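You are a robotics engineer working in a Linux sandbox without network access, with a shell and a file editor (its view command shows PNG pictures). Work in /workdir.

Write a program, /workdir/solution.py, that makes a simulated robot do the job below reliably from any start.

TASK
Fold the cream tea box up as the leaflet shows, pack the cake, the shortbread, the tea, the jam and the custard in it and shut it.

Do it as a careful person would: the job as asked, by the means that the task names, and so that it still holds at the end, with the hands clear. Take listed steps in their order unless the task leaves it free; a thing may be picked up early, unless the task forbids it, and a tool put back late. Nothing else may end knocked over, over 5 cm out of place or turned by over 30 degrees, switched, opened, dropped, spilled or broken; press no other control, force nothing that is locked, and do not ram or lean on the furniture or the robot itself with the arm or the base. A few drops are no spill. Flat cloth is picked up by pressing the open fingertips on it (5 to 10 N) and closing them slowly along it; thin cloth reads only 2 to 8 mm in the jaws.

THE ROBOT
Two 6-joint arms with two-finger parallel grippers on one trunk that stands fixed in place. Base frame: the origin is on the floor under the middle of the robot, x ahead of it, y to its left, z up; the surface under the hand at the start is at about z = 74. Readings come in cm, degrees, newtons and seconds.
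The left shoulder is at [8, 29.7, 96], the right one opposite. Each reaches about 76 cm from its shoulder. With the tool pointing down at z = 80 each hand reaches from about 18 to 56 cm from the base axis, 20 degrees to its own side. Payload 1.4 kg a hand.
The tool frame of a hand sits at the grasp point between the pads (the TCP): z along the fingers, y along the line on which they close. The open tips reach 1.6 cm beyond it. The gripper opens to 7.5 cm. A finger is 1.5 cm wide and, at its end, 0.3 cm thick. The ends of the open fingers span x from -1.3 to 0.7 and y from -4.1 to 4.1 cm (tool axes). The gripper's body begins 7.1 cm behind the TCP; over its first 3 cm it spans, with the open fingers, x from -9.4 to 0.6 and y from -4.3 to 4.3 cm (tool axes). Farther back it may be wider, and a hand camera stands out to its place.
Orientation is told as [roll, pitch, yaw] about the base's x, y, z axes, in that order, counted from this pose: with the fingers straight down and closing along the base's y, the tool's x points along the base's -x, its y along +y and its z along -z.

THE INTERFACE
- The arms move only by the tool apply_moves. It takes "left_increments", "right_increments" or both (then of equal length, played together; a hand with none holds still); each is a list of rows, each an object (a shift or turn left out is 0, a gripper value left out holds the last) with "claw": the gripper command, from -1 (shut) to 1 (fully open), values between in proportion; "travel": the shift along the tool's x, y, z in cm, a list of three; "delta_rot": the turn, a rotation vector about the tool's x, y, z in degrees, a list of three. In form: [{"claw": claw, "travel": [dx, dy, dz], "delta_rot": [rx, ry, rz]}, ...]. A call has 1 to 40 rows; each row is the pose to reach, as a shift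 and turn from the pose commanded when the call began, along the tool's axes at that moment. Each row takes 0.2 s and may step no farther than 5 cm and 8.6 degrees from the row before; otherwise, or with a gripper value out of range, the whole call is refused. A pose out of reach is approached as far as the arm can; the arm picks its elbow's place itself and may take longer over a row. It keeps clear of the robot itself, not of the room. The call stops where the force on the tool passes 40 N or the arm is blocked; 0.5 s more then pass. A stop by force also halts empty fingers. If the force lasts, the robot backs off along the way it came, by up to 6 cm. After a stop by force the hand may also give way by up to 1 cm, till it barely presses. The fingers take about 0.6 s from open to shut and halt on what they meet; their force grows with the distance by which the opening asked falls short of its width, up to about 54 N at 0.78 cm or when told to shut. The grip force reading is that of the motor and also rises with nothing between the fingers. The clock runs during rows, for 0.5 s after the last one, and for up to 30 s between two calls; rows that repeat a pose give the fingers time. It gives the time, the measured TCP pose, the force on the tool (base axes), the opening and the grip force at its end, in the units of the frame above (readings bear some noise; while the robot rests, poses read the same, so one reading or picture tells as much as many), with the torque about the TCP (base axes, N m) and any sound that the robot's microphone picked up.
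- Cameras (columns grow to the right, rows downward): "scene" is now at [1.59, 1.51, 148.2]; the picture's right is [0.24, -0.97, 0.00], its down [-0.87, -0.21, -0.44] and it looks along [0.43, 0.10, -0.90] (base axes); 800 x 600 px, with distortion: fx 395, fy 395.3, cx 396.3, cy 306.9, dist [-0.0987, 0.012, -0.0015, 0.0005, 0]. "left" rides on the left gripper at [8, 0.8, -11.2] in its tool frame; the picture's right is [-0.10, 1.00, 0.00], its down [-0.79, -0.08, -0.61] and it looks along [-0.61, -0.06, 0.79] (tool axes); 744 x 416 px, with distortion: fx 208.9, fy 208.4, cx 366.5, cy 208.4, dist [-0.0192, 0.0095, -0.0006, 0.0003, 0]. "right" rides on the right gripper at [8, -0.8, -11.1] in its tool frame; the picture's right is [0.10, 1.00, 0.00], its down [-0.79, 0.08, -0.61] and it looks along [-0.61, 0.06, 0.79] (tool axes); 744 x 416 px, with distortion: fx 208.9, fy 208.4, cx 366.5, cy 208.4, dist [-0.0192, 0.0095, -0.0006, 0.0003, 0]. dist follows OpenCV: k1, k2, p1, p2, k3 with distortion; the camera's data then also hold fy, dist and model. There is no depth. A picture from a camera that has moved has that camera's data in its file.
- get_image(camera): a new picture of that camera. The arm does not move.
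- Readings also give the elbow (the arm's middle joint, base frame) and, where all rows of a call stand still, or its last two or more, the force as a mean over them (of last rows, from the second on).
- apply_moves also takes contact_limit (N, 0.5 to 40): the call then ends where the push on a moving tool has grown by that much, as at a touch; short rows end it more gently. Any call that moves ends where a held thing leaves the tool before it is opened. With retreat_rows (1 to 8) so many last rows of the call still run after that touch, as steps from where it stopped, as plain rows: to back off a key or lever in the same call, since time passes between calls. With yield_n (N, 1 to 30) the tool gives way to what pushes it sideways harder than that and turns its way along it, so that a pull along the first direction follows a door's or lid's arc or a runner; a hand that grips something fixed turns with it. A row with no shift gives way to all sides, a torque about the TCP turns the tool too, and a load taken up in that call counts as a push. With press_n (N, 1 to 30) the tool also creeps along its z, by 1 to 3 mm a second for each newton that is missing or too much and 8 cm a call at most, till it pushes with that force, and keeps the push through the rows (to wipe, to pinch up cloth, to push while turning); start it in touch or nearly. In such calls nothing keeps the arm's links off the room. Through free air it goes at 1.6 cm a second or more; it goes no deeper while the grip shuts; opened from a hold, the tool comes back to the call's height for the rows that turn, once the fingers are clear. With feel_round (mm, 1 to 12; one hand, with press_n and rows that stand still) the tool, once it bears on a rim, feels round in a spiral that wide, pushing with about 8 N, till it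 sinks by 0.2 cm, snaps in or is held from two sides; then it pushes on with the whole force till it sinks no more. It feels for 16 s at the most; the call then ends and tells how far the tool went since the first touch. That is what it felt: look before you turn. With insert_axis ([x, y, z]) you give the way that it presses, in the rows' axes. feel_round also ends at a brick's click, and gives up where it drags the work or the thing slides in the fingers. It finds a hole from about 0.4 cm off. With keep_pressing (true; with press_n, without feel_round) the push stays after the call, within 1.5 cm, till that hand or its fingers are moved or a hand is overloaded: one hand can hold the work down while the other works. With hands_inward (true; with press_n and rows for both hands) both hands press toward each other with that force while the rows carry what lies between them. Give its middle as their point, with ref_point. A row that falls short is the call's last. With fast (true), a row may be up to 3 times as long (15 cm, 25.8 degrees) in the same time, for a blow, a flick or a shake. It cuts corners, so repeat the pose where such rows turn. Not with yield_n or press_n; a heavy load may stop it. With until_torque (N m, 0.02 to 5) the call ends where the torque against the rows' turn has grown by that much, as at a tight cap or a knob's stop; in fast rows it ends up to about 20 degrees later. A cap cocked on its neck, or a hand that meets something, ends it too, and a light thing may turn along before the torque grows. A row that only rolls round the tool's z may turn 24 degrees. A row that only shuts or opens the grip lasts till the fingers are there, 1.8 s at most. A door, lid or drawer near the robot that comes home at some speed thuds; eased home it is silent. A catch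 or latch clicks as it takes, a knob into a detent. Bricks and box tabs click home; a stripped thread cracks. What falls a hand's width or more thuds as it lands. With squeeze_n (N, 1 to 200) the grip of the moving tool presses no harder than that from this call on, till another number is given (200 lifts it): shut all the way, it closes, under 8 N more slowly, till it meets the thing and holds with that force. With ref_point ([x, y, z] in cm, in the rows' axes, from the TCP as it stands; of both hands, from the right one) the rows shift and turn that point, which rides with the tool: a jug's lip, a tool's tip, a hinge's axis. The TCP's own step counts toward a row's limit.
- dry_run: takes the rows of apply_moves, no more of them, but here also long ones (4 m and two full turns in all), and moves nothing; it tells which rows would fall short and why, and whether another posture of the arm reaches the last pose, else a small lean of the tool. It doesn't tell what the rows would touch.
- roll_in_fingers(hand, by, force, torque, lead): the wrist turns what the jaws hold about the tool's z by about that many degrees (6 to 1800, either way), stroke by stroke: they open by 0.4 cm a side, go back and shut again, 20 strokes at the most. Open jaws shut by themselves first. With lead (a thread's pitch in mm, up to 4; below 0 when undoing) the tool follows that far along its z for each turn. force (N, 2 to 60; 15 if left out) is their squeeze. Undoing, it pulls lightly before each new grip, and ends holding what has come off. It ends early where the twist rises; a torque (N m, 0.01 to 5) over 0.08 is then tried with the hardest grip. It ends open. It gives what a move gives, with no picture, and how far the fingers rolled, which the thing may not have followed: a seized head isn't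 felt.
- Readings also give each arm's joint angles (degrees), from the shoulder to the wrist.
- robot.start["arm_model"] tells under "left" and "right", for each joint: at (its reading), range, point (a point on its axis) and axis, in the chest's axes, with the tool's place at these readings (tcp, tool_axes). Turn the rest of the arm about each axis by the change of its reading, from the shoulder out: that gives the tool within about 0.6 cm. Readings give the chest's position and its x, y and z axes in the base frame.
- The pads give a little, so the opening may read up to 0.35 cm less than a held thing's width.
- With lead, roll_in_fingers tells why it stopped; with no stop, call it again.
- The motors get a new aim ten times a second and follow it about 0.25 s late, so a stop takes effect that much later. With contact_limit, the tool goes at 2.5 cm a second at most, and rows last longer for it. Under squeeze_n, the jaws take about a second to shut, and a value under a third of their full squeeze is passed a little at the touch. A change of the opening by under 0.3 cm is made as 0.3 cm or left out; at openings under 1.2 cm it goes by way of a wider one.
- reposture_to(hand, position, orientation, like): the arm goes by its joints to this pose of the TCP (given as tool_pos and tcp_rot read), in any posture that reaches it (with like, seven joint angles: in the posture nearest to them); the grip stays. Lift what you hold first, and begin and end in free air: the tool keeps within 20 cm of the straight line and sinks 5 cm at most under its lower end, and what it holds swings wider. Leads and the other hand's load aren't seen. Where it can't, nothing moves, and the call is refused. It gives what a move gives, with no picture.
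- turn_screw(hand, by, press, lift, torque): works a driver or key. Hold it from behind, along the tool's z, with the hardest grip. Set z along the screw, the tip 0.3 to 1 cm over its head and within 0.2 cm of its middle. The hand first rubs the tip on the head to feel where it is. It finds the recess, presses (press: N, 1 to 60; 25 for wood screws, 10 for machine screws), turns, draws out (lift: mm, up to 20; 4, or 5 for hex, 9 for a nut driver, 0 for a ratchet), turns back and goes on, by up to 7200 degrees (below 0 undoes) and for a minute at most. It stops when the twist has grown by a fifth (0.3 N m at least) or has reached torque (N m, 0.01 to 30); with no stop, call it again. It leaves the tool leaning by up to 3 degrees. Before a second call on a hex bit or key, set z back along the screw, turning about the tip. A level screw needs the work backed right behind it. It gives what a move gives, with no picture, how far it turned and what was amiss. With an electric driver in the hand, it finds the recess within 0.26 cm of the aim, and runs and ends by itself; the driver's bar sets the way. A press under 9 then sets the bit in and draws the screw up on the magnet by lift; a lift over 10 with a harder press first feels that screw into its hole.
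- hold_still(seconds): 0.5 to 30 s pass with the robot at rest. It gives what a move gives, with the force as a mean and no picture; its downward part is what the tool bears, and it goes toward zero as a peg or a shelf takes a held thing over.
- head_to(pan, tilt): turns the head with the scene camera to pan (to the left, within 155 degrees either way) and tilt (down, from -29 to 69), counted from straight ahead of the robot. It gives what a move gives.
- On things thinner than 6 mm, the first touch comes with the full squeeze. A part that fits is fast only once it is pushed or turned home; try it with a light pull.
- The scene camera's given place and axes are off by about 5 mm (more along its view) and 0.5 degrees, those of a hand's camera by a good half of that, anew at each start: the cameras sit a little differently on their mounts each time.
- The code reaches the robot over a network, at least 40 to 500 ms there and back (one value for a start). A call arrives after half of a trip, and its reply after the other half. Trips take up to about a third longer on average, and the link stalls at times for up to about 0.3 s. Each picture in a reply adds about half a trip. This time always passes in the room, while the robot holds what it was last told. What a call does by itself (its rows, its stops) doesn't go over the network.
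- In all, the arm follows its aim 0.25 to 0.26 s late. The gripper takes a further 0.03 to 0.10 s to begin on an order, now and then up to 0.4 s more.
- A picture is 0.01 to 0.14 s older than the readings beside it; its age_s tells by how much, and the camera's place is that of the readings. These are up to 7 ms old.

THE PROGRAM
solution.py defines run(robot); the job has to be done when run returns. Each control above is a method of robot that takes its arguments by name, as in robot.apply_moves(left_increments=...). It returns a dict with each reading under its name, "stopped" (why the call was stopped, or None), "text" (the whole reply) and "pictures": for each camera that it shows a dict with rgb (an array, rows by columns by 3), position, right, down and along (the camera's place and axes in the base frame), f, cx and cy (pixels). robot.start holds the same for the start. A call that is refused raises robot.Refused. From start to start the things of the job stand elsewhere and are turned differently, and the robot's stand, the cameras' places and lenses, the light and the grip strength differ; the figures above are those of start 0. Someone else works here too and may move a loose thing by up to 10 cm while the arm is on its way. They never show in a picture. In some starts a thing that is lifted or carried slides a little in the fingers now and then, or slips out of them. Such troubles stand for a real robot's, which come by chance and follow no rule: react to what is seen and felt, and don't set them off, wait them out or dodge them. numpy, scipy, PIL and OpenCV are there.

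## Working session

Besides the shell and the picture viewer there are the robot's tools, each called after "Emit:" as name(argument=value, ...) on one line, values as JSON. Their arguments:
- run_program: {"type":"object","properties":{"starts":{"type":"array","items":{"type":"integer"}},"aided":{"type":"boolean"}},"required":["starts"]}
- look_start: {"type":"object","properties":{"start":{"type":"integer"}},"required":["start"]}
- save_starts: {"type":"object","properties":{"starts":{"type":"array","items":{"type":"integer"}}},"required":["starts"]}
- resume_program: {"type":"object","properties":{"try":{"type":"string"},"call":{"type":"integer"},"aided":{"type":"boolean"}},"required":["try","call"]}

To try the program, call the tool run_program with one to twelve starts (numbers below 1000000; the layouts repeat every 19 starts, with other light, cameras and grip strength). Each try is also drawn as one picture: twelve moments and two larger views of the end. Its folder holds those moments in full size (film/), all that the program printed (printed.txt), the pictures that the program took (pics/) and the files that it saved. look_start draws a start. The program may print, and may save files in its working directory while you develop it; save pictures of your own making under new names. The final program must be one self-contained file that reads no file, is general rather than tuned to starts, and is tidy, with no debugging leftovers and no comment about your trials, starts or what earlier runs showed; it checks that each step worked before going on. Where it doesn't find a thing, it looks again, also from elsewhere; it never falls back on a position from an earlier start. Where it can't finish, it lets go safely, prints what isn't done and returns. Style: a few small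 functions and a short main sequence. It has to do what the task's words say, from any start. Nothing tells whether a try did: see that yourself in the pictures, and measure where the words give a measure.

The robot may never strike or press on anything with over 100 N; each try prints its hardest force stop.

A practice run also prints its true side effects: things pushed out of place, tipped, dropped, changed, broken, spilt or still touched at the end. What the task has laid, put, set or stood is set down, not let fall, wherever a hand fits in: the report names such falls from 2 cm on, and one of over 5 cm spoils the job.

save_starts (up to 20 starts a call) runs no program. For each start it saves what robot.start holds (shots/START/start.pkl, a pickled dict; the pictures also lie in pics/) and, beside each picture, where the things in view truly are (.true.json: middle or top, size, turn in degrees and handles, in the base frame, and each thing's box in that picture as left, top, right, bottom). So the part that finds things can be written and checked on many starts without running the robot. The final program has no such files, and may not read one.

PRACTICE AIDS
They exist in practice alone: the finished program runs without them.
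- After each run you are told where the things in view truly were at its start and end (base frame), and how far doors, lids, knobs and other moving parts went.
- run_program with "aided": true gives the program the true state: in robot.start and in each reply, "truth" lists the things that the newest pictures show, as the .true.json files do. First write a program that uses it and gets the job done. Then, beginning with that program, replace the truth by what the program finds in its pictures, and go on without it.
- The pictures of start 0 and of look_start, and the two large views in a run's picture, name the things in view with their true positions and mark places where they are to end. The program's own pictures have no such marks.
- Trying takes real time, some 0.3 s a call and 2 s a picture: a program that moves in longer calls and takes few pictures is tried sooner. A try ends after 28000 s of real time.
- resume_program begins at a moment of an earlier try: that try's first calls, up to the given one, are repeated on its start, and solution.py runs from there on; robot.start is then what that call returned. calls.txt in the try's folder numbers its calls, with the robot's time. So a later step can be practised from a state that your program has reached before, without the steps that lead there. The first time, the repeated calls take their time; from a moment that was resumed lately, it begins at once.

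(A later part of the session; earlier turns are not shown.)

Emit:
run_program(starts=[63,47,48,50,51,52,53,54,55,62], aided=true)

```text
start 63: the program ran to its end; ended at 1497 s after 786 calls; force stops 0; side effects: none; picture: runs/082_start63/film.png
truly, at the start (base frame, cm): cream tea box middle [41.8, -16.9, 74.1], turned 175.0 degrees; cake middle [59.2, 16.5, 75.2], turned -120.0 degrees; cream tea box inside top [41.7, -17.1, 74.3], turned 175.0 degrees; shortbread middle [54.1, 6.3, 75.0], turned 3.0 degrees; tea middle [46.9, 18.9, 74.9], turned -174.0 degrees; jam middle [38.0, 13.2, 75.0], turned 6.0 degrees; custard middle [50.8, 12.2, 75.2], turned -87.0 degrees; cream tea box right side middle [29.5, -15.8, 74.1], turned to 0.0 degrees (shut 90.0, open 0.0); cream tea box right front ear middle [30.5, -5.1, 74.1], turned to -0.0 degrees (shut 90.0, open 0.0); cream tea box front wall middle [42.8, -6.1, 74.1], turned to -0.0 degrees (shut 90.0, open 0.0); cream tea box right back ear middle [28.5, -26.5, 74.1], turned to 0.0 degrees (shut 90.0, open 0.0); cream tea box wall top middle [43.0, -3.2, 74.1], turned to -0.0 degrees (shut 90.0, open 0.0); cream tea box inner wall middle [43.3, -0.2, 74.1], turned to -0.0 degrees (shut 90.0, open 0.0); cream tea box back wall middle [40.8, -27.7, 74.1], turned to -0.0 degrees (shut 90.0, open 0.0); cream tea box left side middle [54.0, -18.0, 74.1], turned to 0.0 degrees (shut 90.0, open 0.0); cream tea box left front ear middle [55.0, -7.3, 74.1], turned to -0.0 degrees (shut 90.0, open 0.0)
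truly, at the end (base frame, cm): cream tea box middle [35.9, 1.0, 74.1], turned 179.0 degrees; cream tea box wall top middle [36.0, 8.9, 79.5], turned to 89.2 degrees (shut 90.0, open 0.0); cream tea box front wall middle [36.0, 9.2, 76.8], turned to 89.5 degrees (shut 90.0, open 0.0); cream tea box lid flap middle [36.0, 8.1, 77.8], turned to 89.2 degrees (shut 90.0, open 0.0); cream tea box inner wall middle [36.0, 8.5, 76.9], turned to 90.0 degrees (shut 90.0, open 0.0)
truly, parts that move: cream tea box right side turns from 90 (shut) to 0 (open) degrees: 0 at the start, 0 to 152.6 on the way, 90.8 at the end; cream tea box right front ear turns from 90 (shut) to 0 (open) degrees: -0 at the start, -45.6 to 153.3 on the way, 89.6 at the end; cream tea box front wall turns from 90 (shut) to 0 (open) degrees: -0 at the start, -0.1 to 90.5 on the way, 89.5 at the end; cream tea box right back ear turns from 90 (shut) to 0 (open) degrees: 0 at the start, -46 to 172 on the way, 91.6 at the end; cream tea box wall top turns from 90 (shut) to 0 (open) degrees: -0 at the start, -0 to 98.3 on the way, 89.2 at the end; cream tea box inner wall turns from 90 (shut) to 0 (open) degrees: -0 at the start, -0.3 to 112.3 on the way, 90 at the end; cream tea box back wall turns from 90 (shut) to 0 (open) degrees: -0 at the start, -1.4 to 90.8 on the way, 87.6 at the end; cream tea box left side turns from 90 (shut) to 0 (open) degrees: 0 at the start, 0 to 158.4 on the way, 91.3 at the end
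Stopped while trying to set the jam aside: the fingers are empty
The box is folded, packed and shut.

start 47: the program ran to its end; ended at 1432 s after 790 calls; force stops 0; side effects: none; picture: runs/082_start47/film.png
truly, at the start (base frame, cm): cream tea box middle [39.3, -10.7, 74.1], turned 177.0 degrees; cake middle [24.3, 31.7, 75.2], turned 40.0 degrees; cream tea box inside top [39.3, -10.8, 74.3], turned 177.0 degrees; shortbread middle [30.7, 14.3, 75.0], turned -126.0 degrees; tea middle [47.9, 35.7, 74.9], turned -82.0 degrees; jam middle [53.2, 17.2, 75.0], turned -121.0 degrees; custard middle [43.6, 19.3, 75.2], turned 138.0 degrees; cream tea box right front ear middle [27.6, 0.8, 74.1], turned to -0.0 degrees (shut 90.0, open 0.0); cream tea box right side middle [27.0, -10.0, 74.1], turned to 0.0 degrees (shut 90.0, open 0.0); cream tea box front wall middle [39.9, 0.2, 74.1], turned to -0.0 degrees (shut 90.0, open 0.0); cream tea box wall top middle [40.1, 3.1, 74.1], turned to -0.0 degrees (shut 90.0, open 0.0); cream tea box inner wall middle [40.2, 6.1, 74.1], turned to -0.0 degrees (shut 90.0, open 0.0); cream tea box right back ear middle [26.4, -20.7, 74.1], turned to 0.0 degrees (shut 90.0, open 0.0); cream tea box back wall middle [38.7, -21.5, 74.1], turned to -0.0 degrees (shut 90.0, open 0.0); cream tea box left front ear middle [52.2, -0.6, 74.1], turned to -0.0 degrees (shut 90.0, open 0.0); cream tea box left side middle [51.6, -11.3, 74.1], turned to 0.0 degrees (shut 90.0, open 0.0)
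truly, at the end (base frame, cm): cream tea box middle [35.2, 0.1, 74.1], turned 176.0 degrees; cream tea box wall top middle [35.8, 7.9, 79.5], turned to 88.7 degrees (shut 90.0, open 0.0); cream tea box front wall middle [35.8, 8.2, 76.8], turned to 89.5 degrees (shut 90.0, open 0.0); cream tea box lid flap middle [35.7, 7.1, 77.7], turned to 88.9 degrees (shut 90.0, open 0.0); cream tea box inner wall middle [35.7, 7.5, 76.9], turned to 90.5 degrees (shut 90.0, open 0.0)
truly, parts that move: cream tea box right front ear turns from 90 (shut) to 0 (open) degrees: -0 at the start, -40.2 to 151.9 on the way, 89.6 at the end; cream tea box right side turns from 90 (shut) to 0 (open) degrees: 0 at the start, 0 to 151.2 on the way, 90.5 at the end; cream tea box front wall turns from 90 (shut) to 0 (open) degrees: -0 at the start, -0.1 to 90.6 on the way, 89.5 at the end; cream tea box wall top turns from 90 (shut) to 0 (open) degrees: -0 at the start, -0 to 98 on the way, 88.7 at the end; cream tea box inner wall turns from 90 (shut) to 0 (open) degrees: -0 at the start, -0.2 to 110.9 on the way, 90.5 at the end; cream tea box right back ear turns from 90 (shut) to 0 (open) degrees: 0 at the start, -40.6 to 165.4 on the way, 90.3 at the end; cream tea box back wall turns from 90 (shut) to 0 (open) degrees: -0 at the start, -1.8 to 90.7 on the way, 87.6 at the end; cream tea box left front ear turns from 90 (shut) to 0 (open) degrees: -0 at the start, -74.2 to 161 on the way, 89.6 at the end
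Stopped while trying to pack the jam: the jam is not where it was seen
The box is folded, packed and shut.

start 48: the program ran to its end; ended at 1644 s after 817 calls; force stops 0; side effects: none; picture: runs/082_start48/film.png
truly, at the start (base frame, cm): cream tea box middle [44.5, -21.6, 74.1], turned -173.0 degrees; cake middle [53.9, 15.2, 75.2], turned -110.0 degrees; cream tea box inside top [44.5, -21.8, 74.3], turned -173.0 degrees; shortbread middle [62.6, 8.1, 75.0], turned 43.0 degrees; tea middle [48.0, 6.6, 74.9], turned 102.0 degrees; jam middle [37.3, 3.1, 75.0], turned 55.0 degrees; custard middle [38.2, 12.0, 75.2], turned 160.0 degrees; cream tea box right side middle [32.3, -23.0, 74.1], turned to 0.0 degrees (shut 90.0, open 0.0); cream tea box right front ear middle [31.1, -12.4, 74.1], turned to -0.0 degrees (shut 90.0, open 0.0); cream tea box front wall middle [43.3, -10.9, 74.1], turned to -0.0 degrees (shut 90.0, open 0.0); cream tea box right back ear middle [33.6, -33.7, 74.1], turned to 0.0 degrees (shut 90.0, open 0.0); cream tea box wall top middle [42.9, -7.9, 74.1], turned to -0.0 degrees (shut 90.0, open 0.0); cream tea box back wall middle [45.8, -32.4, 74.1], turned to -0.0 degrees (shut 90.0, open 0.0); cream tea box inner wall middle [42.6, -5.0, 74.1], turned to -0.0 degrees (shut 90.0, open 0.0); cream tea box left side middle [56.8, -20.2, 74.1], turned to 0.0 degrees (shut 90.0, open 0.0); cream tea box left front ear middle [55.5, -9.5, 74.1], turned to -0.0 degrees (shut 90.0, open 0.0)
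truly, at the end (base frame, cm): cream tea box inside top [37.0, 0.7, 74.3], turned 178.0 degrees; cream tea box wall top middle [37.3, 8.7, 79.5], turned to 89.4 degrees (shut 90.0, open 0.0); cream tea box front wall middle [37.3, 9.0, 76.8], turned to 89.5 degrees (shut 90.0, open 0.0); cream tea box inner wall middle [37.2, 8.3, 76.8], turned to 89.8 degrees (shut 90.0, open 0.0); cream tea box lid flap middle [37.2, 7.9, 76.7], turned to 85.7 degrees (shut 90.0, open 0.0)
truly, parts that move: cream tea box right side turns from 90 (shut) to 0 (open) degrees: 0 at the start, 0 to 148.8 on the way, 89.7 at the end; cream tea box right front ear turns from 90 (shut) to 0 (open) degrees: -0 at the start, -30.7 to 151.2 on the way, 89.6 at the end; cream tea box front wall turns from 90 (shut) to 0 (open) degrees: -0 at the start, -0.1 to 90.5 on the way, 89.5 at the end; cream tea box right back ear turns from 90 (shut) to 0 (open) degrees: 0 at the start, -31.1 to 162.1 on the way, 89.9 at the end; cream tea box wall top turns from 90 (shut) to 0 (open) degrees: -0 at the start, -0 to 98.1 on the way, 89.4 at the end; cream tea box back wall turns from 90 (shut) to 0 (open) degrees: -0 at the start, -1.5 to 90.7 on the way, 87.8 at the end; cream tea box inner wall turns from 90 (shut) to 0 (open) degrees: -0 at the start, -0.3 to 106.6 on the way, 89.8 at the end; cream tea box left side turns from 90 (shut) to 0 (open) degrees: 0 at the start, 0 to 146.1 on the way, 89.7 at the end
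Stopped while trying to set the shortbread aside: a finger is held up beside the shortbread
The box is folded, packed and shut.

start 50: the program ran to its end; ended at 1486 s after 819 calls; force stops 0; side effects: none; picture: runs/082_start50/film.png
truly, at the start (base frame, cm): cream tea box middle [35.8, -11.5, 74.1], turned -174.0 degrees; cake middle [28.0, 19.8, 75.2], turned 87.0 degrees; cream tea box inside top [35.8, -11.6, 74.3], turned -174.0 degrees; shortbread middle [48.1, 17.0, 75.0], turned 75.0 degrees; tea middle [39.1, 18.6, 74.9], turned -14.0 degrees; jam middle [27.2, 11.1, 75.0], turned -2.0 degrees; custard middle [57.2, 1.7, 75.2], turned -178.0 degrees; cream tea box front wall middle [34.6, -0.7, 74.1], turned to -0.0 degrees (shut 90.0, open 0.0); cream tea box right side middle [23.5, -12.7, 74.1], turned to 0.0 degrees (shut 90.0, open 0.0); cream tea box wall top middle [34.3, 2.3, 74.1], turned to -0.0 degrees (shut 90.0, open 0.0); cream tea box right front ear middle [22.4, -2.0, 74.1], turned to -0.0 degrees (shut 90.0, open 0.0); cream tea box inner wall middle [34.0, 5.2, 74.1], turned to -0.0 degrees (shut 90.0, open 0.0); cream tea box back wall middle [36.9, -22.2, 74.1], turned to -0.0 degrees (shut 90.0, open 0.0); cream tea box left side middle [48.0, -10.2, 74.1], turned to 0.0 degrees (shut 90.0, open 0.0); cream tea box left front ear middle [46.9, 0.5, 74.1], turned to -0.0 degrees (shut 90.0, open 0.0); cream tea box right back ear middle [24.6, -23.4, 74.1], turned to 0.0 degrees (shut 90.0, open 0.0)
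truly, at the end (base frame, cm): cream tea box middle [35.2, 0.7, 74.1], turned 177.0 degrees; cream tea box wall top middle [35.6, 8.6, 79.4], turned to 90.6 degrees (shut 90.0, open 0.0); cream tea box front wall middle [35.6, 8.9, 76.8], turned to 89.5 degrees (shut 90.0, open 0.0); cream tea box lid flap middle [35.6, 7.7, 77.7], turned to 88.7 degrees (shut 90.0, open 0.0); cream tea box inner wall middle [35.6, 8.2, 76.8], turned to 88.7 degrees (shut 90.0, open 0.0)
truly, parts that move: cream tea box front wall turns from 90 (shut) to 0 (open) degrees: -0 at the start, -0.1 to 90.5 on the way, 89.5 at the end; cream tea box right side turns from 90 (shut) to 0 (open) degrees: 0 at the start, 0 to 149.1 on the way, 89.9 at the end; cream tea box wall top turns from 90 (shut) to 0 (open) degrees: -0 at the start, -1.3 to 97.6 on the way, 90.6 at the end; cream tea box right front ear turns from 90 (shut) to 0 (open) degrees: -0 at the start, -31.9 to 152.9 on the way, 89.6 at the end; cream tea box inner wall turns from 90 (shut) to 0 (open) degrees: -0 at the start, -0.3 to 108 on the way, 88.7 at the end; cream tea box back wall turns from 90 (shut) to 0 (open) degrees: -0 at the start, -1.5 to 90.7 on the way, 87.5 at the end; cream tea box left side turns from 90 (shut) to 0 (open) degrees: 0 at the start, 0 to 148.9 on the way, 90 at the end; cream tea box left front ear turns from 90 (shut) to 0 (open) degrees: -0 at the start, -30.8 to 159.1 on the way, 89.6 at the end
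The box is folded, packed and shut.

start 51: the program ran to its end; ended at 1497 s after 822 calls; force stops 0; side effects: none; picture: runs/082_start51/film.png
truly, at the start (base frame, cm): cream tea box middle [41.0, -4.9, 74.1], turned -149.0 degrees; cake middle [55.2, 13.0, 75.2], turned -178.0 degrees; cream tea box inside top [41.1, -5.0, 74.3], turned -149.0 degrees; shortbread middle [64.5, 20.8, 75.0], turned 15.0 degrees; tea middle [34.1, 24.0, 74.9], turned 130.0 degrees; jam middle [47.1, 27.6, 75.0], turned 160.0 degrees; custard middle [48.7, 35.7, 75.2], turned 73.0 degrees; cream tea box right front ear middle [24.9, -2.0, 74.1], turned to -0.0 degrees (shut 90.0, open 0.0); cream tea box right side middle [30.4, -11.2, 74.1], turned to 0.0 degrees (shut 90.0, open 0.0); cream tea box front wall middle [35.4, 4.4, 74.1], turned to -0.0 degrees (shut 90.0, open 0.0); cream tea box wall top middle [33.8, 6.9, 74.1], turned to -0.0 degrees (shut 90.0, open 0.0); cream tea box inner wall middle [32.3, 9.5, 74.1], turned to -0.0 degrees (shut 90.0, open 0.0); cream tea box right back ear middle [36.0, -20.4, 74.1], turned to 0.0 degrees (shut 90.0, open 0.0); cream tea box left front ear middle [45.9, 10.7, 74.1], turned to -0.0 degrees (shut 90.0, open 0.0); cream tea box back wall middle [46.6, -14.1, 74.1], turned to -0.0 degrees (shut 90.0, open 0.0); cream tea box left side middle [51.5, 1.5, 74.1], turned to 0.0 degrees (shut 90.0, open 0.0)
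truly, at the end (base frame, cm): cream tea box middle [37.0, 1.1, 74.1], turned -179.0 degrees; cream tea box wall top middle [36.9, 8.9, 79.5], turned to 89.8 degrees (shut 90.0, open 0.0)
truly, parts that move: cream tea box right front ear turns from 90 (shut) to 0 (open) degrees: -0 at the start, -31.5 to 153.1 on the way, 89.6 at the end; cream tea box right side turns from 90 (shut) to 0 (open) degrees: 0 at the start, 0 to 149 on the way, 89.8 at the end; cream tea box front wall turns from 90 (shut) to 0 (open) degrees: -0 at the start, -0.1 to 90.5 on the way, 89.5 at the end; cream tea box wall top turns from 90 (shut) to 0 (open) degrees: -0 at the start, -0 to 98.3 on the way, 89.8 at the end; cream tea box inner wall turns from 90 (shut) to 0 (open) degrees: -0 at the start, -0.1 to 109.5 on the way, 89.5 at the end; cream tea box right back ear turns from 90 (shut) to 0 (open) degrees: 0 at the start, -32 to 161.4 on the way, 89.5 at the end; cream tea box left front ear turns from 90 (shut) to 0 (open) degrees: -0 at the start, -26.9 to 156.8 on the way, 89.6 at the end; cream tea box back wall turns from 90 (shut) to 0 (open) degrees: -0 at the start, -1.9 to 90.8 on the way, 87.5 at the end
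Stopped while trying to set the cake aside: the fingers are empty
Stopped while trying to pack the shortbread: the fingers are empty
The box is folded, packed and shut.

start 52: the program ran to its end; ended at 1376 s after 747 calls; force stops 0; side effects: none; picture: runs/082_start52/film.png
truly, at the start (base frame, cm): cream tea box middle [31.5, -12.4, 74.1], turned 175.0 degrees; cake middle [48.8, 9.8, 75.2], turned -103.0 degrees; cream tea box inside top [31.5, -12.6, 74.3], turned 175.0 degrees; shortbread middle [46.7, 30.6, 75.0], turned -154.0 degrees; tea middle [26.0, 15.7, 74.9], turned 72.0 degrees; jam middle [35.7, 18.8, 75.0], turned 156.0 degrees; custard middle [32.5, 31.4, 75.2], turned 44.0 degrees; cream tea box front wall middle [32.5, -1.7, 74.1], turned to -0.0 degrees (shut 90.0, open 0.0); cream tea box right front ear middle [20.2, -0.7, 74.1], turned to -0.0 degrees (shut 90.0, open 0.0); cream tea box wall top middle [32.7, 1.3, 74.1], turned to -0.0 degrees (shut 90.0, open 0.0); cream tea box right side middle [19.3, -11.4, 74.1], turned to 0.0 degrees (shut 90.0, open 0.0); cream tea box inner wall middle [33.0, 4.2, 74.1], turned to -0.0 degrees (shut 90.0, open 0.0); cream tea box back wall middle [30.6, -23.2, 74.1], turned to -0.0 degrees (shut 90.0, open 0.0); cream tea box left front ear middle [44.7, -2.8, 74.1], turned to -0.0 degrees (shut 90.0, open 0.0); cream tea box right back ear middle [18.4, -22.1, 74.1], turned to 0.0 degrees (shut 90.0, open 0.0); cream tea box left side middle [43.8, -13.5, 74.1], turned to 0.0 degrees (shut 90.0, open 0.0)
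truly, at the end (base frame, cm): cream tea box inside top [36.8, 1.3, 74.3], turned 177.0 degrees; cream tea box wall top middle [37.2, 9.3, 79.5], turned to 88.6 degrees (shut 90.0, open 0.0); cream tea box front wall middle [37.3, 9.6, 76.8], turned to 89.5 degrees (shut 90.0, open 0.0); cream tea box inner wall middle [37.2, 8.9, 76.9], turned to 90.6 degrees (shut 90.0, open 0.0); cream tea box lid flap middle [37.2, 8.5, 76.7], turned to 85.5 degrees (shut 90.0, open 0.0)
truly, parts that move: cream tea box front wall turns from 90 (shut) to 0 (open) degrees: -0 at the start, -0.1 to 90.6 on the way, 89.5 at the end; cream tea box right front ear turns from 90 (shut) to 0 (open) degrees: -0 at the start, -34.7 to 153.8 on the way, 89.6 at the end; cream tea box wall top turns from 90 (shut) to 0 (open) degrees: -0 at the start, -0 to 97.8 on the way, 88.6 at the end; cream tea box right side turns from 90 (shut) to 0 (open) degrees: 0 at the start, 0 to 149.8 on the way, 89.7 at the end; cream tea box inner wall turns from 90 (shut) to 0 (open) degrees: -0 at the start, -0.1 to 102.2 on the way, 90.6 at the end; cream tea box back wall turns from 90 (shut) to 0 (open) degrees: -0 at the start, -1.6 to 90.8 on the way, 87.8 at the end; cream tea box left front ear turns from 90 (shut) to 0 (open) degrees: -0 at the start, -26 to 162.9 on the way, 89.6 at the end; cream tea box right back ear turns from 90 (shut) to 0 (open) degrees: 0 at the start, -35.1 to 165.6 on the way, 89.9 at the end
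Stopped while trying to set the jam aside: the jam is not where it was seen
The box is folded, packed and shut.

start 53: the program ran to its end; ended at 1662 s after 879 calls; force stops 0; side effects: none; picture: runs/082_start53/film.png
truly, at the start (base frame, cm): cream tea box middle [36.2, -4.6, 74.1], turned 163.0 degrees; cake middle [41.8, 20.7, 75.2], turned 94.0 degrees; cream tea box inside top [36.2, -4.7, 74.3], turned 163.0 degrees; shortbread middle [23.2, 19.6, 75.0], turned 3.0 degrees; tea middle [52.8, 18.1, 74.9], turned -52.0 degrees; jam middle [59.8, 24.1, 75.0], turned -89.0 degrees; custard middle [36.7, 29.9, 75.2], turned -42.0 degrees; cream tea box right side middle [24.4, -1.0, 74.1], turned to 0.0 degrees (shut 90.0, open 0.0); cream tea box right front ear middle [27.5, 9.3, 74.1], turned to -0.0 degrees (shut 90.0, open 0.0); cream tea box right back ear middle [21.4, -11.3, 74.1], turned to 0.0 degrees (shut 90.0, open 0.0); cream tea box front wall middle [39.3, 5.8, 74.1], turned to -0.0 degrees (shut 90.0, open 0.0); cream tea box back wall middle [33.1, -14.9, 74.1], turned to -0.0 degrees (shut 90.0, open 0.0); cream tea box wall top middle [40.2, 8.7, 74.1], turned to -0.0 degrees (shut 90.0, open 0.0); cream tea box inner wall middle [41.0, 11.5, 74.1], turned to -0.0 degrees (shut 90.0, open 0.0); cream tea box left side middle [48.0, -8.1, 74.1], turned to 0.0 degrees (shut 90.0, open 0.0); cream tea box right lid wing middle [19.3, -21.9, 74.1], turned to 0.0 degrees (shut 90.0, open 0.0)
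truly, at the end (base frame, cm): cream tea box wall top middle [36.5, 8.2, 79.5], turned to 88.9 degrees (shut 90.0, open 0.0); cream tea box front wall middle [36.6, 8.6, 76.8], turned to 89.5 degrees (shut 90.0, open 0.0); cream tea box inner wall middle [36.5, 7.9, 76.9], turned to 90.3 degrees (shut 90.0, open 0.0)
truly, parts that move: cream tea box right side turns from 90 (shut) to 0 (open) degrees: 0 at the start, 0 to 148.3 on the way, 89.6 at the end; cream tea box right front ear turns from 90 (shut) to 0 (open) degrees: -0 at the start, -28.2 to 151.1 on the way, 89.6 at the end; cream tea box right back ear turns from 90 (shut) to 0 (open) degrees: 0 at the start, -28.7 to 163.4 on the way, 90.9 at the end; cream tea box front wall turns from 90 (shut) to 0 (open) degrees: -0 at the start, -0.1 to 90.5 on the way, 89.5 at the end; cream tea box back wall turns from 90 (shut) to 0 (open) degrees: -0 at the start, -1.6 to 90.7 on the way, 87.8 at the end; cream tea box wall top turns from 90 (shut) to 0 (open) degrees: -0 at the start, -1.2 to 97.3 on the way, 88.9 at the end; cream tea box inner wall turns from 90 (shut) to 0 (open) degrees: -0 at the start, -0.3 to 104.1 on the way, 90.3 at the end; cream tea box left side turns from 90 (shut) to 0 (open) degrees: 0 at the start, 0 to 147.4 on the way, 89.6 at the end
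The box is folded, packed and shut.

start 54: the program ran to its end; ended at 1365 s after 737 calls; force stops 2, the hardest at 48 N; side effects: none; picture: runs/082_start54/film.png
truly, at the start (base frame, cm): cream tea box middle [28.1, -14.9, 74.1], turned 174.0 degrees; cake middle [54.6, 18.5, 75.2], turned 78.0 degrees; cream tea box inside top [28.1, -15.1, 74.3], turned 174.0 degrees; shortbread middle [38.5, 10.9, 75.0], turned -24.0 degrees; tea middle [22.0, 13.4, 74.9], turned -13.0 degrees; jam middle [34.5, 18.1, 75.0], turned -138.0 degrees; custard middle [32.5, 29.8, 75.2], turned 160.0 degrees; cream tea box front wall middle [29.3, -4.2, 74.1], turned to -0.0 degrees (shut 90.0, open 0.0); cream tea box wall top middle [29.6, -1.2, 74.1], turned to -0.0 degrees (shut 90.0, open 0.0); cream tea box inner wall middle [29.9, 1.7, 74.1], turned to -0.0 degrees (shut 90.0, open 0.0); cream tea box right front ear middle [17.1, -2.9, 74.1], turned to -0.0 degrees (shut 90.0, open 0.0); cream tea box right side middle [15.9, -13.6, 74.1], turned to -0.0 degrees (shut 90.0, open 0.0); cream tea box left front ear middle [41.5, -5.6, 74.1], turned to -0.0 degrees (shut 90.0, open 0.0); cream tea box left side middle [40.4, -16.3, 74.1], turned to 0.0 degrees (shut 90.0, open 0.0); cream tea box back wall middle [27.0, -25.7, 74.1], turned to -0.0 degrees (shut 90.0, open 0.0); cream tea box right back ear middle [14.7, -24.3, 74.1], turned to 0.0 degrees (shut 90.0, open 0.0)
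truly, at the end (base frame, cm): cream tea box middle [39.5, -10.7, 74.2], turned 177.0 degrees; cake middle [41.6, 36.5, 75.2], turned 13.0 degrees; cream tea box inside top [39.5, -10.9, 74.3], turned 177.0 degrees; shortbread middle [42.8, 28.6, 75.0], turned 0.0 degrees; tea middle [31.4, 37.6, 74.9], turned 110.0 degrees; jam middle [34.5, 18.1, 75.0], turned -138.0 degrees; custard middle [32.5, 29.8, 75.2], turned 160.0 degrees; cream tea box wall top middle [40.1, 0.7, 78.7], turned to 33.5 degrees (shut 90.0, open 0.0); cream tea box inner wall middle [40.0, -1.6, 80.1], turned to 70.8 degrees (shut 90.0, open 0.0); cream tea box right back ear middle [32.4, -17.8, 76.8], turned to 98.1 degrees (shut 90.0, open 0.0); cream tea box front wall middle [40.0, -0.9, 76.3], turned to 52.1 degrees (shut 90.0, open 0.0); cream tea box back wall middle [39.1, -21.5, 74.2], turned to 0.0 degrees (shut 90.0, open 0.0); cream tea box left back ear middle [45.9, -18.4, 76.8], turned to 98.1 degrees (shut 90.0, open 0.0); cream tea box left front ear middle [46.6, -3.1, 76.8], turned to 87.5 degrees (shut 90.0, open 0.0); cream tea box right side middle [29.9, -10.3, 76.8], turned to 89.1 degrees (shut 90.0, open 0.0); cream tea box right front ear middle [33.2, -2.5, 76.8], turned to 87.7 degrees (shut 90.0, open 0.0)
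truly, parts that move: cream tea box front wall turns from 90 (shut) to 0 (open) degrees: -0 at the start, -0.1 to 90.6 on the way, 52.1 at the end; cream tea box wall top turns from 90 (shut) to 0 (open) degrees: -0 at the start, -3.5 to 60.4 on the way, 33.5 at the end; cream tea box inner wall turns from 90 (shut) to 0 (open) degrees: -0 at the start, -0.3 to 129.6 on the way, 70.8 at the end; cream tea box right front ear turns from 90 (shut) to 0 (open) degrees: -0 at the start, -28.8 to 152.9 on the way, 87.7 at the end; cream tea box right side turns from 90 (shut) to 0 (open) degrees: -0 at the start, -0 to 148.4 on the way, 89.1 at the end; cream tea box left front ear turns from 90 (shut) to 0 (open) degrees: -0 at the start, -44.6 to 139.8 on the way, 87.5 at the end; cream tea box left side turns from 90 (shut) to 0 (open) degrees: 0 at the start, 0 to 152.4 on the way, 90.1 at the end; cream tea box back wall turns from 90 (shut) to 0 (open) degrees: -0 at the start, -1.5 to 3.3 on the way, 0 at the end
Stopped while trying to set the tea aside: the tea is not where it was seen
Stopped while trying to lift the front edge: stopped in row 2 (left hand): the force on the tool passed its limit at 48 N (the readings are from after the stop); the commanded pose is now the measured one
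Stopped while rolling the front wall over: stopped in row 4 (left hand): the arm was blocked; the commanded pose is now the measured one
Stopped while rolling the front wall over: the two walls are not together between the fingers
Stopped while rolling the front wall over: the two walls are not together between the fingers
Stopped while rolling the front wall over: the two walls are not together between the fingers
Stopped while rolling the front wall over: stopped in row 3 (left hand): the force on the tool passed its limit at 40 N (the readings are from after the stop); the commanded pose is now the measured one
Gave up: could not lock the front wall. Not done: fold tray, crease lid, pack, shut

start 55: the program ran to its end; ended at 1394 s after 791 calls; force stops 0; side effects: none; picture: runs/082_start55/film.png
truly, at the start (base frame, cm): cream tea box middle [45.8, -20.6, 74.1], turned 158.0 degrees; cake middle [55.6, 10.3, 75.2], turned 27.0 degrees; cream tea box inside top [45.7, -20.7, 74.3], turned 158.0 degrees; shortbread middle [45.9, 26.9, 75.0], turned -150.0 degrees; tea middle [25.7, 1.8, 74.9], turned 9.0 degrees; jam middle [27.1, 13.5, 75.0], turned -6.0 degrees; custard middle [36.0, 16.0, 75.2], turned -116.0 degrees; cream tea box right side middle [34.4, -15.9, 74.1], turned to 0.0 degrees (shut 90.0, open 0.0); cream tea box right back ear middle [30.3, -25.8, 74.1], turned to 0.0 degrees (shut 90.0, open 0.0); cream tea box right front ear middle [38.5, -5.9, 74.1], turned to -0.0 degrees (shut 90.0, open 0.0); cream tea box back wall middle [41.7, -30.6, 74.1], turned to -0.0 degrees (shut 90.0, open 0.0); cream tea box front wall middle [49.9, -10.6, 74.1], turned to -0.0 degrees (shut 90.0, open 0.0); cream tea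 box wall top middle [51.1, -7.8, 74.1], turned to -0.0 degrees (shut 90.0, open 0.0); cream tea box right lid wing middle [27.2, -36.1, 74.1], turned to 0.0 degrees (shut 90.0, open 0.0); cream tea box inner wall middle [52.2, -5.1, 74.1], turned to -0.0 degrees (shut 90.0, open 0.0); cream tea box lid middle [37.7, -40.1, 74.1], turned to 0.0 degrees (shut 90.0, open 0.0)
truly, at the end (base frame, cm): cream tea box inside top [35.9, 0.8, 74.3], turned 174.0 degrees; cream tea box wall top middle [36.6, 8.8, 79.5], turned to 89.9 degrees (shut 90.0, open 0.0); cream tea box front wall middle [36.7, 9.1, 76.8], turned to 89.5 degrees (shut 90.0, open 0.0); cream tea box inner wall middle [36.6, 8.4, 76.8], turned to 89.3 degrees (shut 90.0, open 0.0); cream tea box lid flap middle [36.5, 8.0, 76.6], turned to 85.2 degrees (shut 90.0, open 0.0)
truly, parts that move: cream tea box right side turns from 90 (shut) to 0 (open) degrees: 0 at the start, 0 to 153.8 on the way, 90 at the end; cream tea box right back ear turns from 90 (shut) to 0 (open) degrees: 0 at the start, -50.3 to 163.7 on the way, 90.1 at the end; cream tea box right front ear turns from 90 (shut) to 0 (open) degrees: -0 at the start, -50 to 148.3 on the way, 89.6 at the end; cream tea box back wall turns from 90 (shut) to 0 (open) degrees: -0 at the start, -1.5 to 90.7 on the way, 87.8 at the end; cream tea box front wall turns from 90 (shut) to 0 (open) degrees: -0 at the start, -0.1 to 90.5 on the way, 89.5 at the end; cream tea box wall top turns from 90 (shut) to 0 (open) degrees: -0 at the start, -0 to 98.2 on the way, 89.9 at the end; cream tea box right lid wing turns from 90 (shut) to 0 (open) degrees: 0 at the start, 0 to 159.2 on the way, 94.9 at the end; cream tea box inner wall turns from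 90 (shut) to 0 (open) degrees: -0 at the start, -0.1 to 108.9 on the way, 89.3 at the end
The box is folded, packed and shut.

start 62: the program ran to its end; ended at 1462 s after 817 calls; force stops 0; side effects: none; picture: runs/082_start62/film.png
truly, at the start (base frame, cm): cream tea box middle [45.4, -21.0, 74.1], turned 132.0 degrees; cake middle [54.9, 7.4, 75.2], turned -48.0 degrees; cream tea box inside top [45.3, -21.1, 74.3], turned 132.0 degrees; shortbread middle [32.3, 4.3, 75.0], turned 96.0 degrees; tea middle [39.9, 19.5, 74.9], turned 128.0 degrees; jam middle [49.0, 19.8, 75.0], turned -77.0 degrees; custard middle [70.2, 7.3, 75.2], turned 175.0 degrees; cream tea box right back ear middle [29.2, -19.1, 74.1], turned to 0.0 degrees (shut 90.0, open 0.0); cream tea box right side middle [37.2, -11.9, 74.1], turned to 0.0 degrees (shut 90.0, open 0.0); cream tea box right lid wing middle [21.9, -27.1, 74.1], turned to 0.0 degrees (shut 90.0, open 0.0); cream tea box right front ear middle [45.1, -4.7, 74.1], turned to -0.0 degrees (shut 90.0, open 0.0); cream tea box back wall middle [37.4, -28.3, 74.1], turned to -0.0 degrees (shut 90.0, open 0.0); cream tea box lid middle [29.7, -35.2, 74.1], turned to -0.0 degrees (shut 90.0, open 0.0); cream tea box front wall middle [53.4, -13.8, 74.1], turned to -0.0 degrees (shut 90.0, open 0.0); cream tea box wall top middle [55.7, -11.8, 74.1], turned to -0.0 degrees (shut 90.0, open 0.0); cream tea box lid flap middle [22.4, -41.8, 74.1], turned to -0.0 degrees (shut 90.0, open 0.0)
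truly, at the end (base frame, cm): cream tea box middle [35.8, 1.8, 74.1], turned 179.0 degrees; cream tea box wall top middle [36.0, 9.7, 79.5], turned to 90.1 degrees (shut 90.0, open 0.0); cream tea box front wall middle [36.0, 10.0, 76.8], turned to 89.5 degrees (shut 90.0, open 0.0); cream tea box lid flap middle [36.0, 8.9, 77.8], turned to 88.9 degrees (shut 90.0, open 0.0); cream tea box inner wall middle [36.0, 9.3, 76.8], turned to 89.1 degrees (shut 90.0, open 0.0)
truly, parts that move: cream tea box right back ear turns from 90 (shut) to 0 (open) degrees: 0 at the start, -30 to 163.2 on the way, 89.5 at the end; cream tea box right side turns from 90 (shut) to 0 (open) degrees: 0 at the start, 0 to 148.6 on the way, 89.8 at the end; cream tea box right lid wing turns from 90 (shut) to 0 (open) degrees: 0 at the start, -0.1 to 160.2 on the way, 95.3 at the end; cream tea box right front ear turns from 90 (shut) to 0 (open) degrees: -0 at the start, -29.6 to 149.2 on the way, 89.6 at the end; cream tea box back wall turns from 90 (shut) to 0 (open) degrees: -0 at the start, -2 to 90.7 on the way, 87.5 at the end; cream tea box lid turns from 90 (shut) to 0 (open) degrees: -0 at the start, -0.6 to 90.5 on the way, 90.5 at the end; cream tea box front wall turns from 90 (shut) to 0 (open) degrees: -0 at the start, -0.1 to 90.5 on the way, 89.5 at the end; cream tea box wall top turns from 90 (shut) to 0 (open) degrees: -0 at the start, -0 to 98.1 on the way, 90.1 at the end
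The box is folded, packed and shut.
```

```bash
cd /workdir && cat runs/082_start54/steps.log | cut -c1-210
```

```text
#1 find_box c0 t0
#5 clear_the_way c23 t42
#5 set the tea aside c25 t47
>> Stopped while trying to set the tea aside: the tea is not where it was seen
#5 set the shortbread aside c57 t96
#5 set the cake aside c76 t124
#6 slide_box c99 t160
#6 slide the box into place c99 t160
 look 118 0.96 [35.5 -11.9 -5.] err [-0.6 0.5 1.]
 look 137 0.95 [36.9 -11.6 -1.] err [-0.6 0.6 0.9]
 look 170 0.95 [36.9 -11.6 -1.] err [-0.9 0.9 1.4]
#14 lift_front_edge c170 t284
 !! 185 pry+17 stopped in row 10 (left hand): the held thing left the tool
 look 193 0.95 [36.9 -11.5 -1.] err [-0.9 0.9 1.5] top:-2/3
 !! 203 pry+19 stopped in row 2 (left hand): the force on the tool passed its limit at 48 N
>> Stopped while trying to lift the front edge: stopped in row 2 (left hand): the force on the tool passed its limit at 48 N (the readings are from after the stop); the commanded pose is now the measured one
 look 210 0.95 [36.9 -11.5 -1.] err [-0.9 0.9 1.2] top:0/16 inner:18/0
#15 slide_box c210 t347
#16 fold the left side c210 t347
 look 228 0.93 [36.9 -11.5 -1.] err [-0.9 0.8 1.1] top:0/16 inner:18/0 LS:0?/0 LFE:0/-0 LBE:0/-1
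 look 239 0.95 [36.8 -11.5 -1.] err [-0.9 0.8 0.9] top:0/16 inner:18/0 LS:4?/4 LFE:0/0 LBE:0/-1
 look 250 0.95 [36.8 -11.5 -1.] err [-0.9 0.8 0.8] top:0/16 inner:18/0 LS:21?/20 LFE:0/0 LBE:0/-2
 look 265 0.93 [36.6 -11.5 -2.] err [-1. 0.8 1.1] top:0/16 inner:18/0 LS:91?/93 LFE:-22/-16 LBE:-22/-21
#17 slide_box c265 t471
#17 slide the box into place c265 t471
 look 286 0.95 [39.4 -11.6 -3.] err [-0.9 0.9 1.] top:0?/16 inner:18?/0
#18 fold the right side c286 t509
 look 304 0.93 [39.4 -11.6 -3.] err [-1. 0.9 1.1] top:0/16 inner:18/0 RS:7/8 RFE:1/2 RBE:0?/-1
 look 317 0.92 [39.4 -11.7 -3.] err [-1. 1. 1.] top:0/16 inner:18/0 RS:8/9 RFE:1/1 RBE:0?/-1
 look 329 0.92 [39.4 -11.7 -3.] err [-1. 1. 1.] top:0/15 inner:18/0 RS:15/17 RFE:1/2 RBE:0?/-0
 look 347 0.85 [39.8 -11.7 -2.] err [-1. 1. 1.4] top:0/15 inner:18/0 RS:89/89 RFE:-14/-14 RBE:-14?/-14
#19 fold the left back ear c347 t638
 look 365 0.75 [39.8 -11.7 -2.] err [-1. 1. 1.5] top:0/16 inner:18/0 LBE:99/100
#20 fold the right back ear c365 t674
 look 383 0.85 [39.8 -11.7 -2.] err [-0.9 1. 1.5] top:0/16 inner:18/1 RBE:99?/100
#21 clear_the_way c383 t716
#22 fold the left front ear c385 t722
 look 414 0.86 [39.7 -11.4 -2.] err [-0.9 1. 1.3] top:0/13 inner:18/1 LFE:81/81
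#23 fold the right front ear c414 t770
 look 436 0.87 [39.7 -11.4 -2.] err [-1. 1.1 1.3] top:-0/12 inner:16/1 RFE:88?/89
#24 lock the front wall c436 t807
 look 451 0.80 [39.7 -11.3 -2.] err [-1. 0.8 1.3] front:50/49 top:7/20 inner:28/13
 look 478 0.78 [39.6 -11.3 -2.] err [-0.9 1. 1.2] front:52/52 top:34/62 inner:73/43
 !! 485 roll_front+26 stopped in row 2 (left hand): the held thing left the tool
 !! 506 lock_tabs+12 stopped in row 4 (left hand): the arm was blocked
>> Stopped while rolling the front wall over: stopped in row 4 (left hand): the arm was blocked; the commanded pose is now the measured one
 look 514 0.87 [39.6 -11.2 -3.] err [-0.9 1. 1.8] front:52/50 top:13/27 inner:35/21
 look 543 0.74 [39.6 -11. -2.] err [-0.9 0.9 1.] front:52/52 top:34/61 inner:72/43
 !! 561 pinch_walls+4 stopped in row 6 (left hand): the held thing left the tool
>> Stopped while rolling the front wall over: the two walls are not together between the fingers
 look 574 0.86 [39.6 -11. -2.] err [-0.9 1. 0.9] front:50/48 top:13/30 inner:38/21
 look 601 0.74 [39.5 -10.7 -2.] err [-0.9 0.9 1.5] front:52/52 top:34/58 inner:71/42
>> Stopped while rolling the front wall over: the two walls are not together between the fingers
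 look 639 0.85 [39.5 -10.7 -2.] err [-0.9 0.9 1.2] front:52/50 top:14/29 inner:40/26
 look 665 0.77 [39.5 -10.7 -2.] err [-0.9 0.9 1.1] front:52/52 top:33/57 inner:70/42
>> Stopped while rolling the front wall over: the two walls are not together between the fingers
 look 703 0.82 [39.6 -10.7 -3.] err [-0.9 0.9 1.6] front:52/50 top:14/28 inner:35/22
 !! 727 lock_tabs+12 stopped in row 3 (left hand): the force on the tool passed its limit at 40 N
>> Stopped while rolling the front wall over: stopped in row 3 (left hand): the force on the tool passed its limit at 40 N (the readings are from after the stop); the commanded pose is now the measured one
 look 735 0.78 [39.5 -10.7 -3.] err [-0.9 0.9 1.7] front:52/51 top:34/60 inner:71/42
>> Gave up: could not lock the front wall. Not done: fold tray, crease lid, pack, shut
end 737 t1365 real 2221 cpu 80 [39.5 -10.7 -3.] err [-0.9 0.9 1.7] top:34/60 inner:71/42
```

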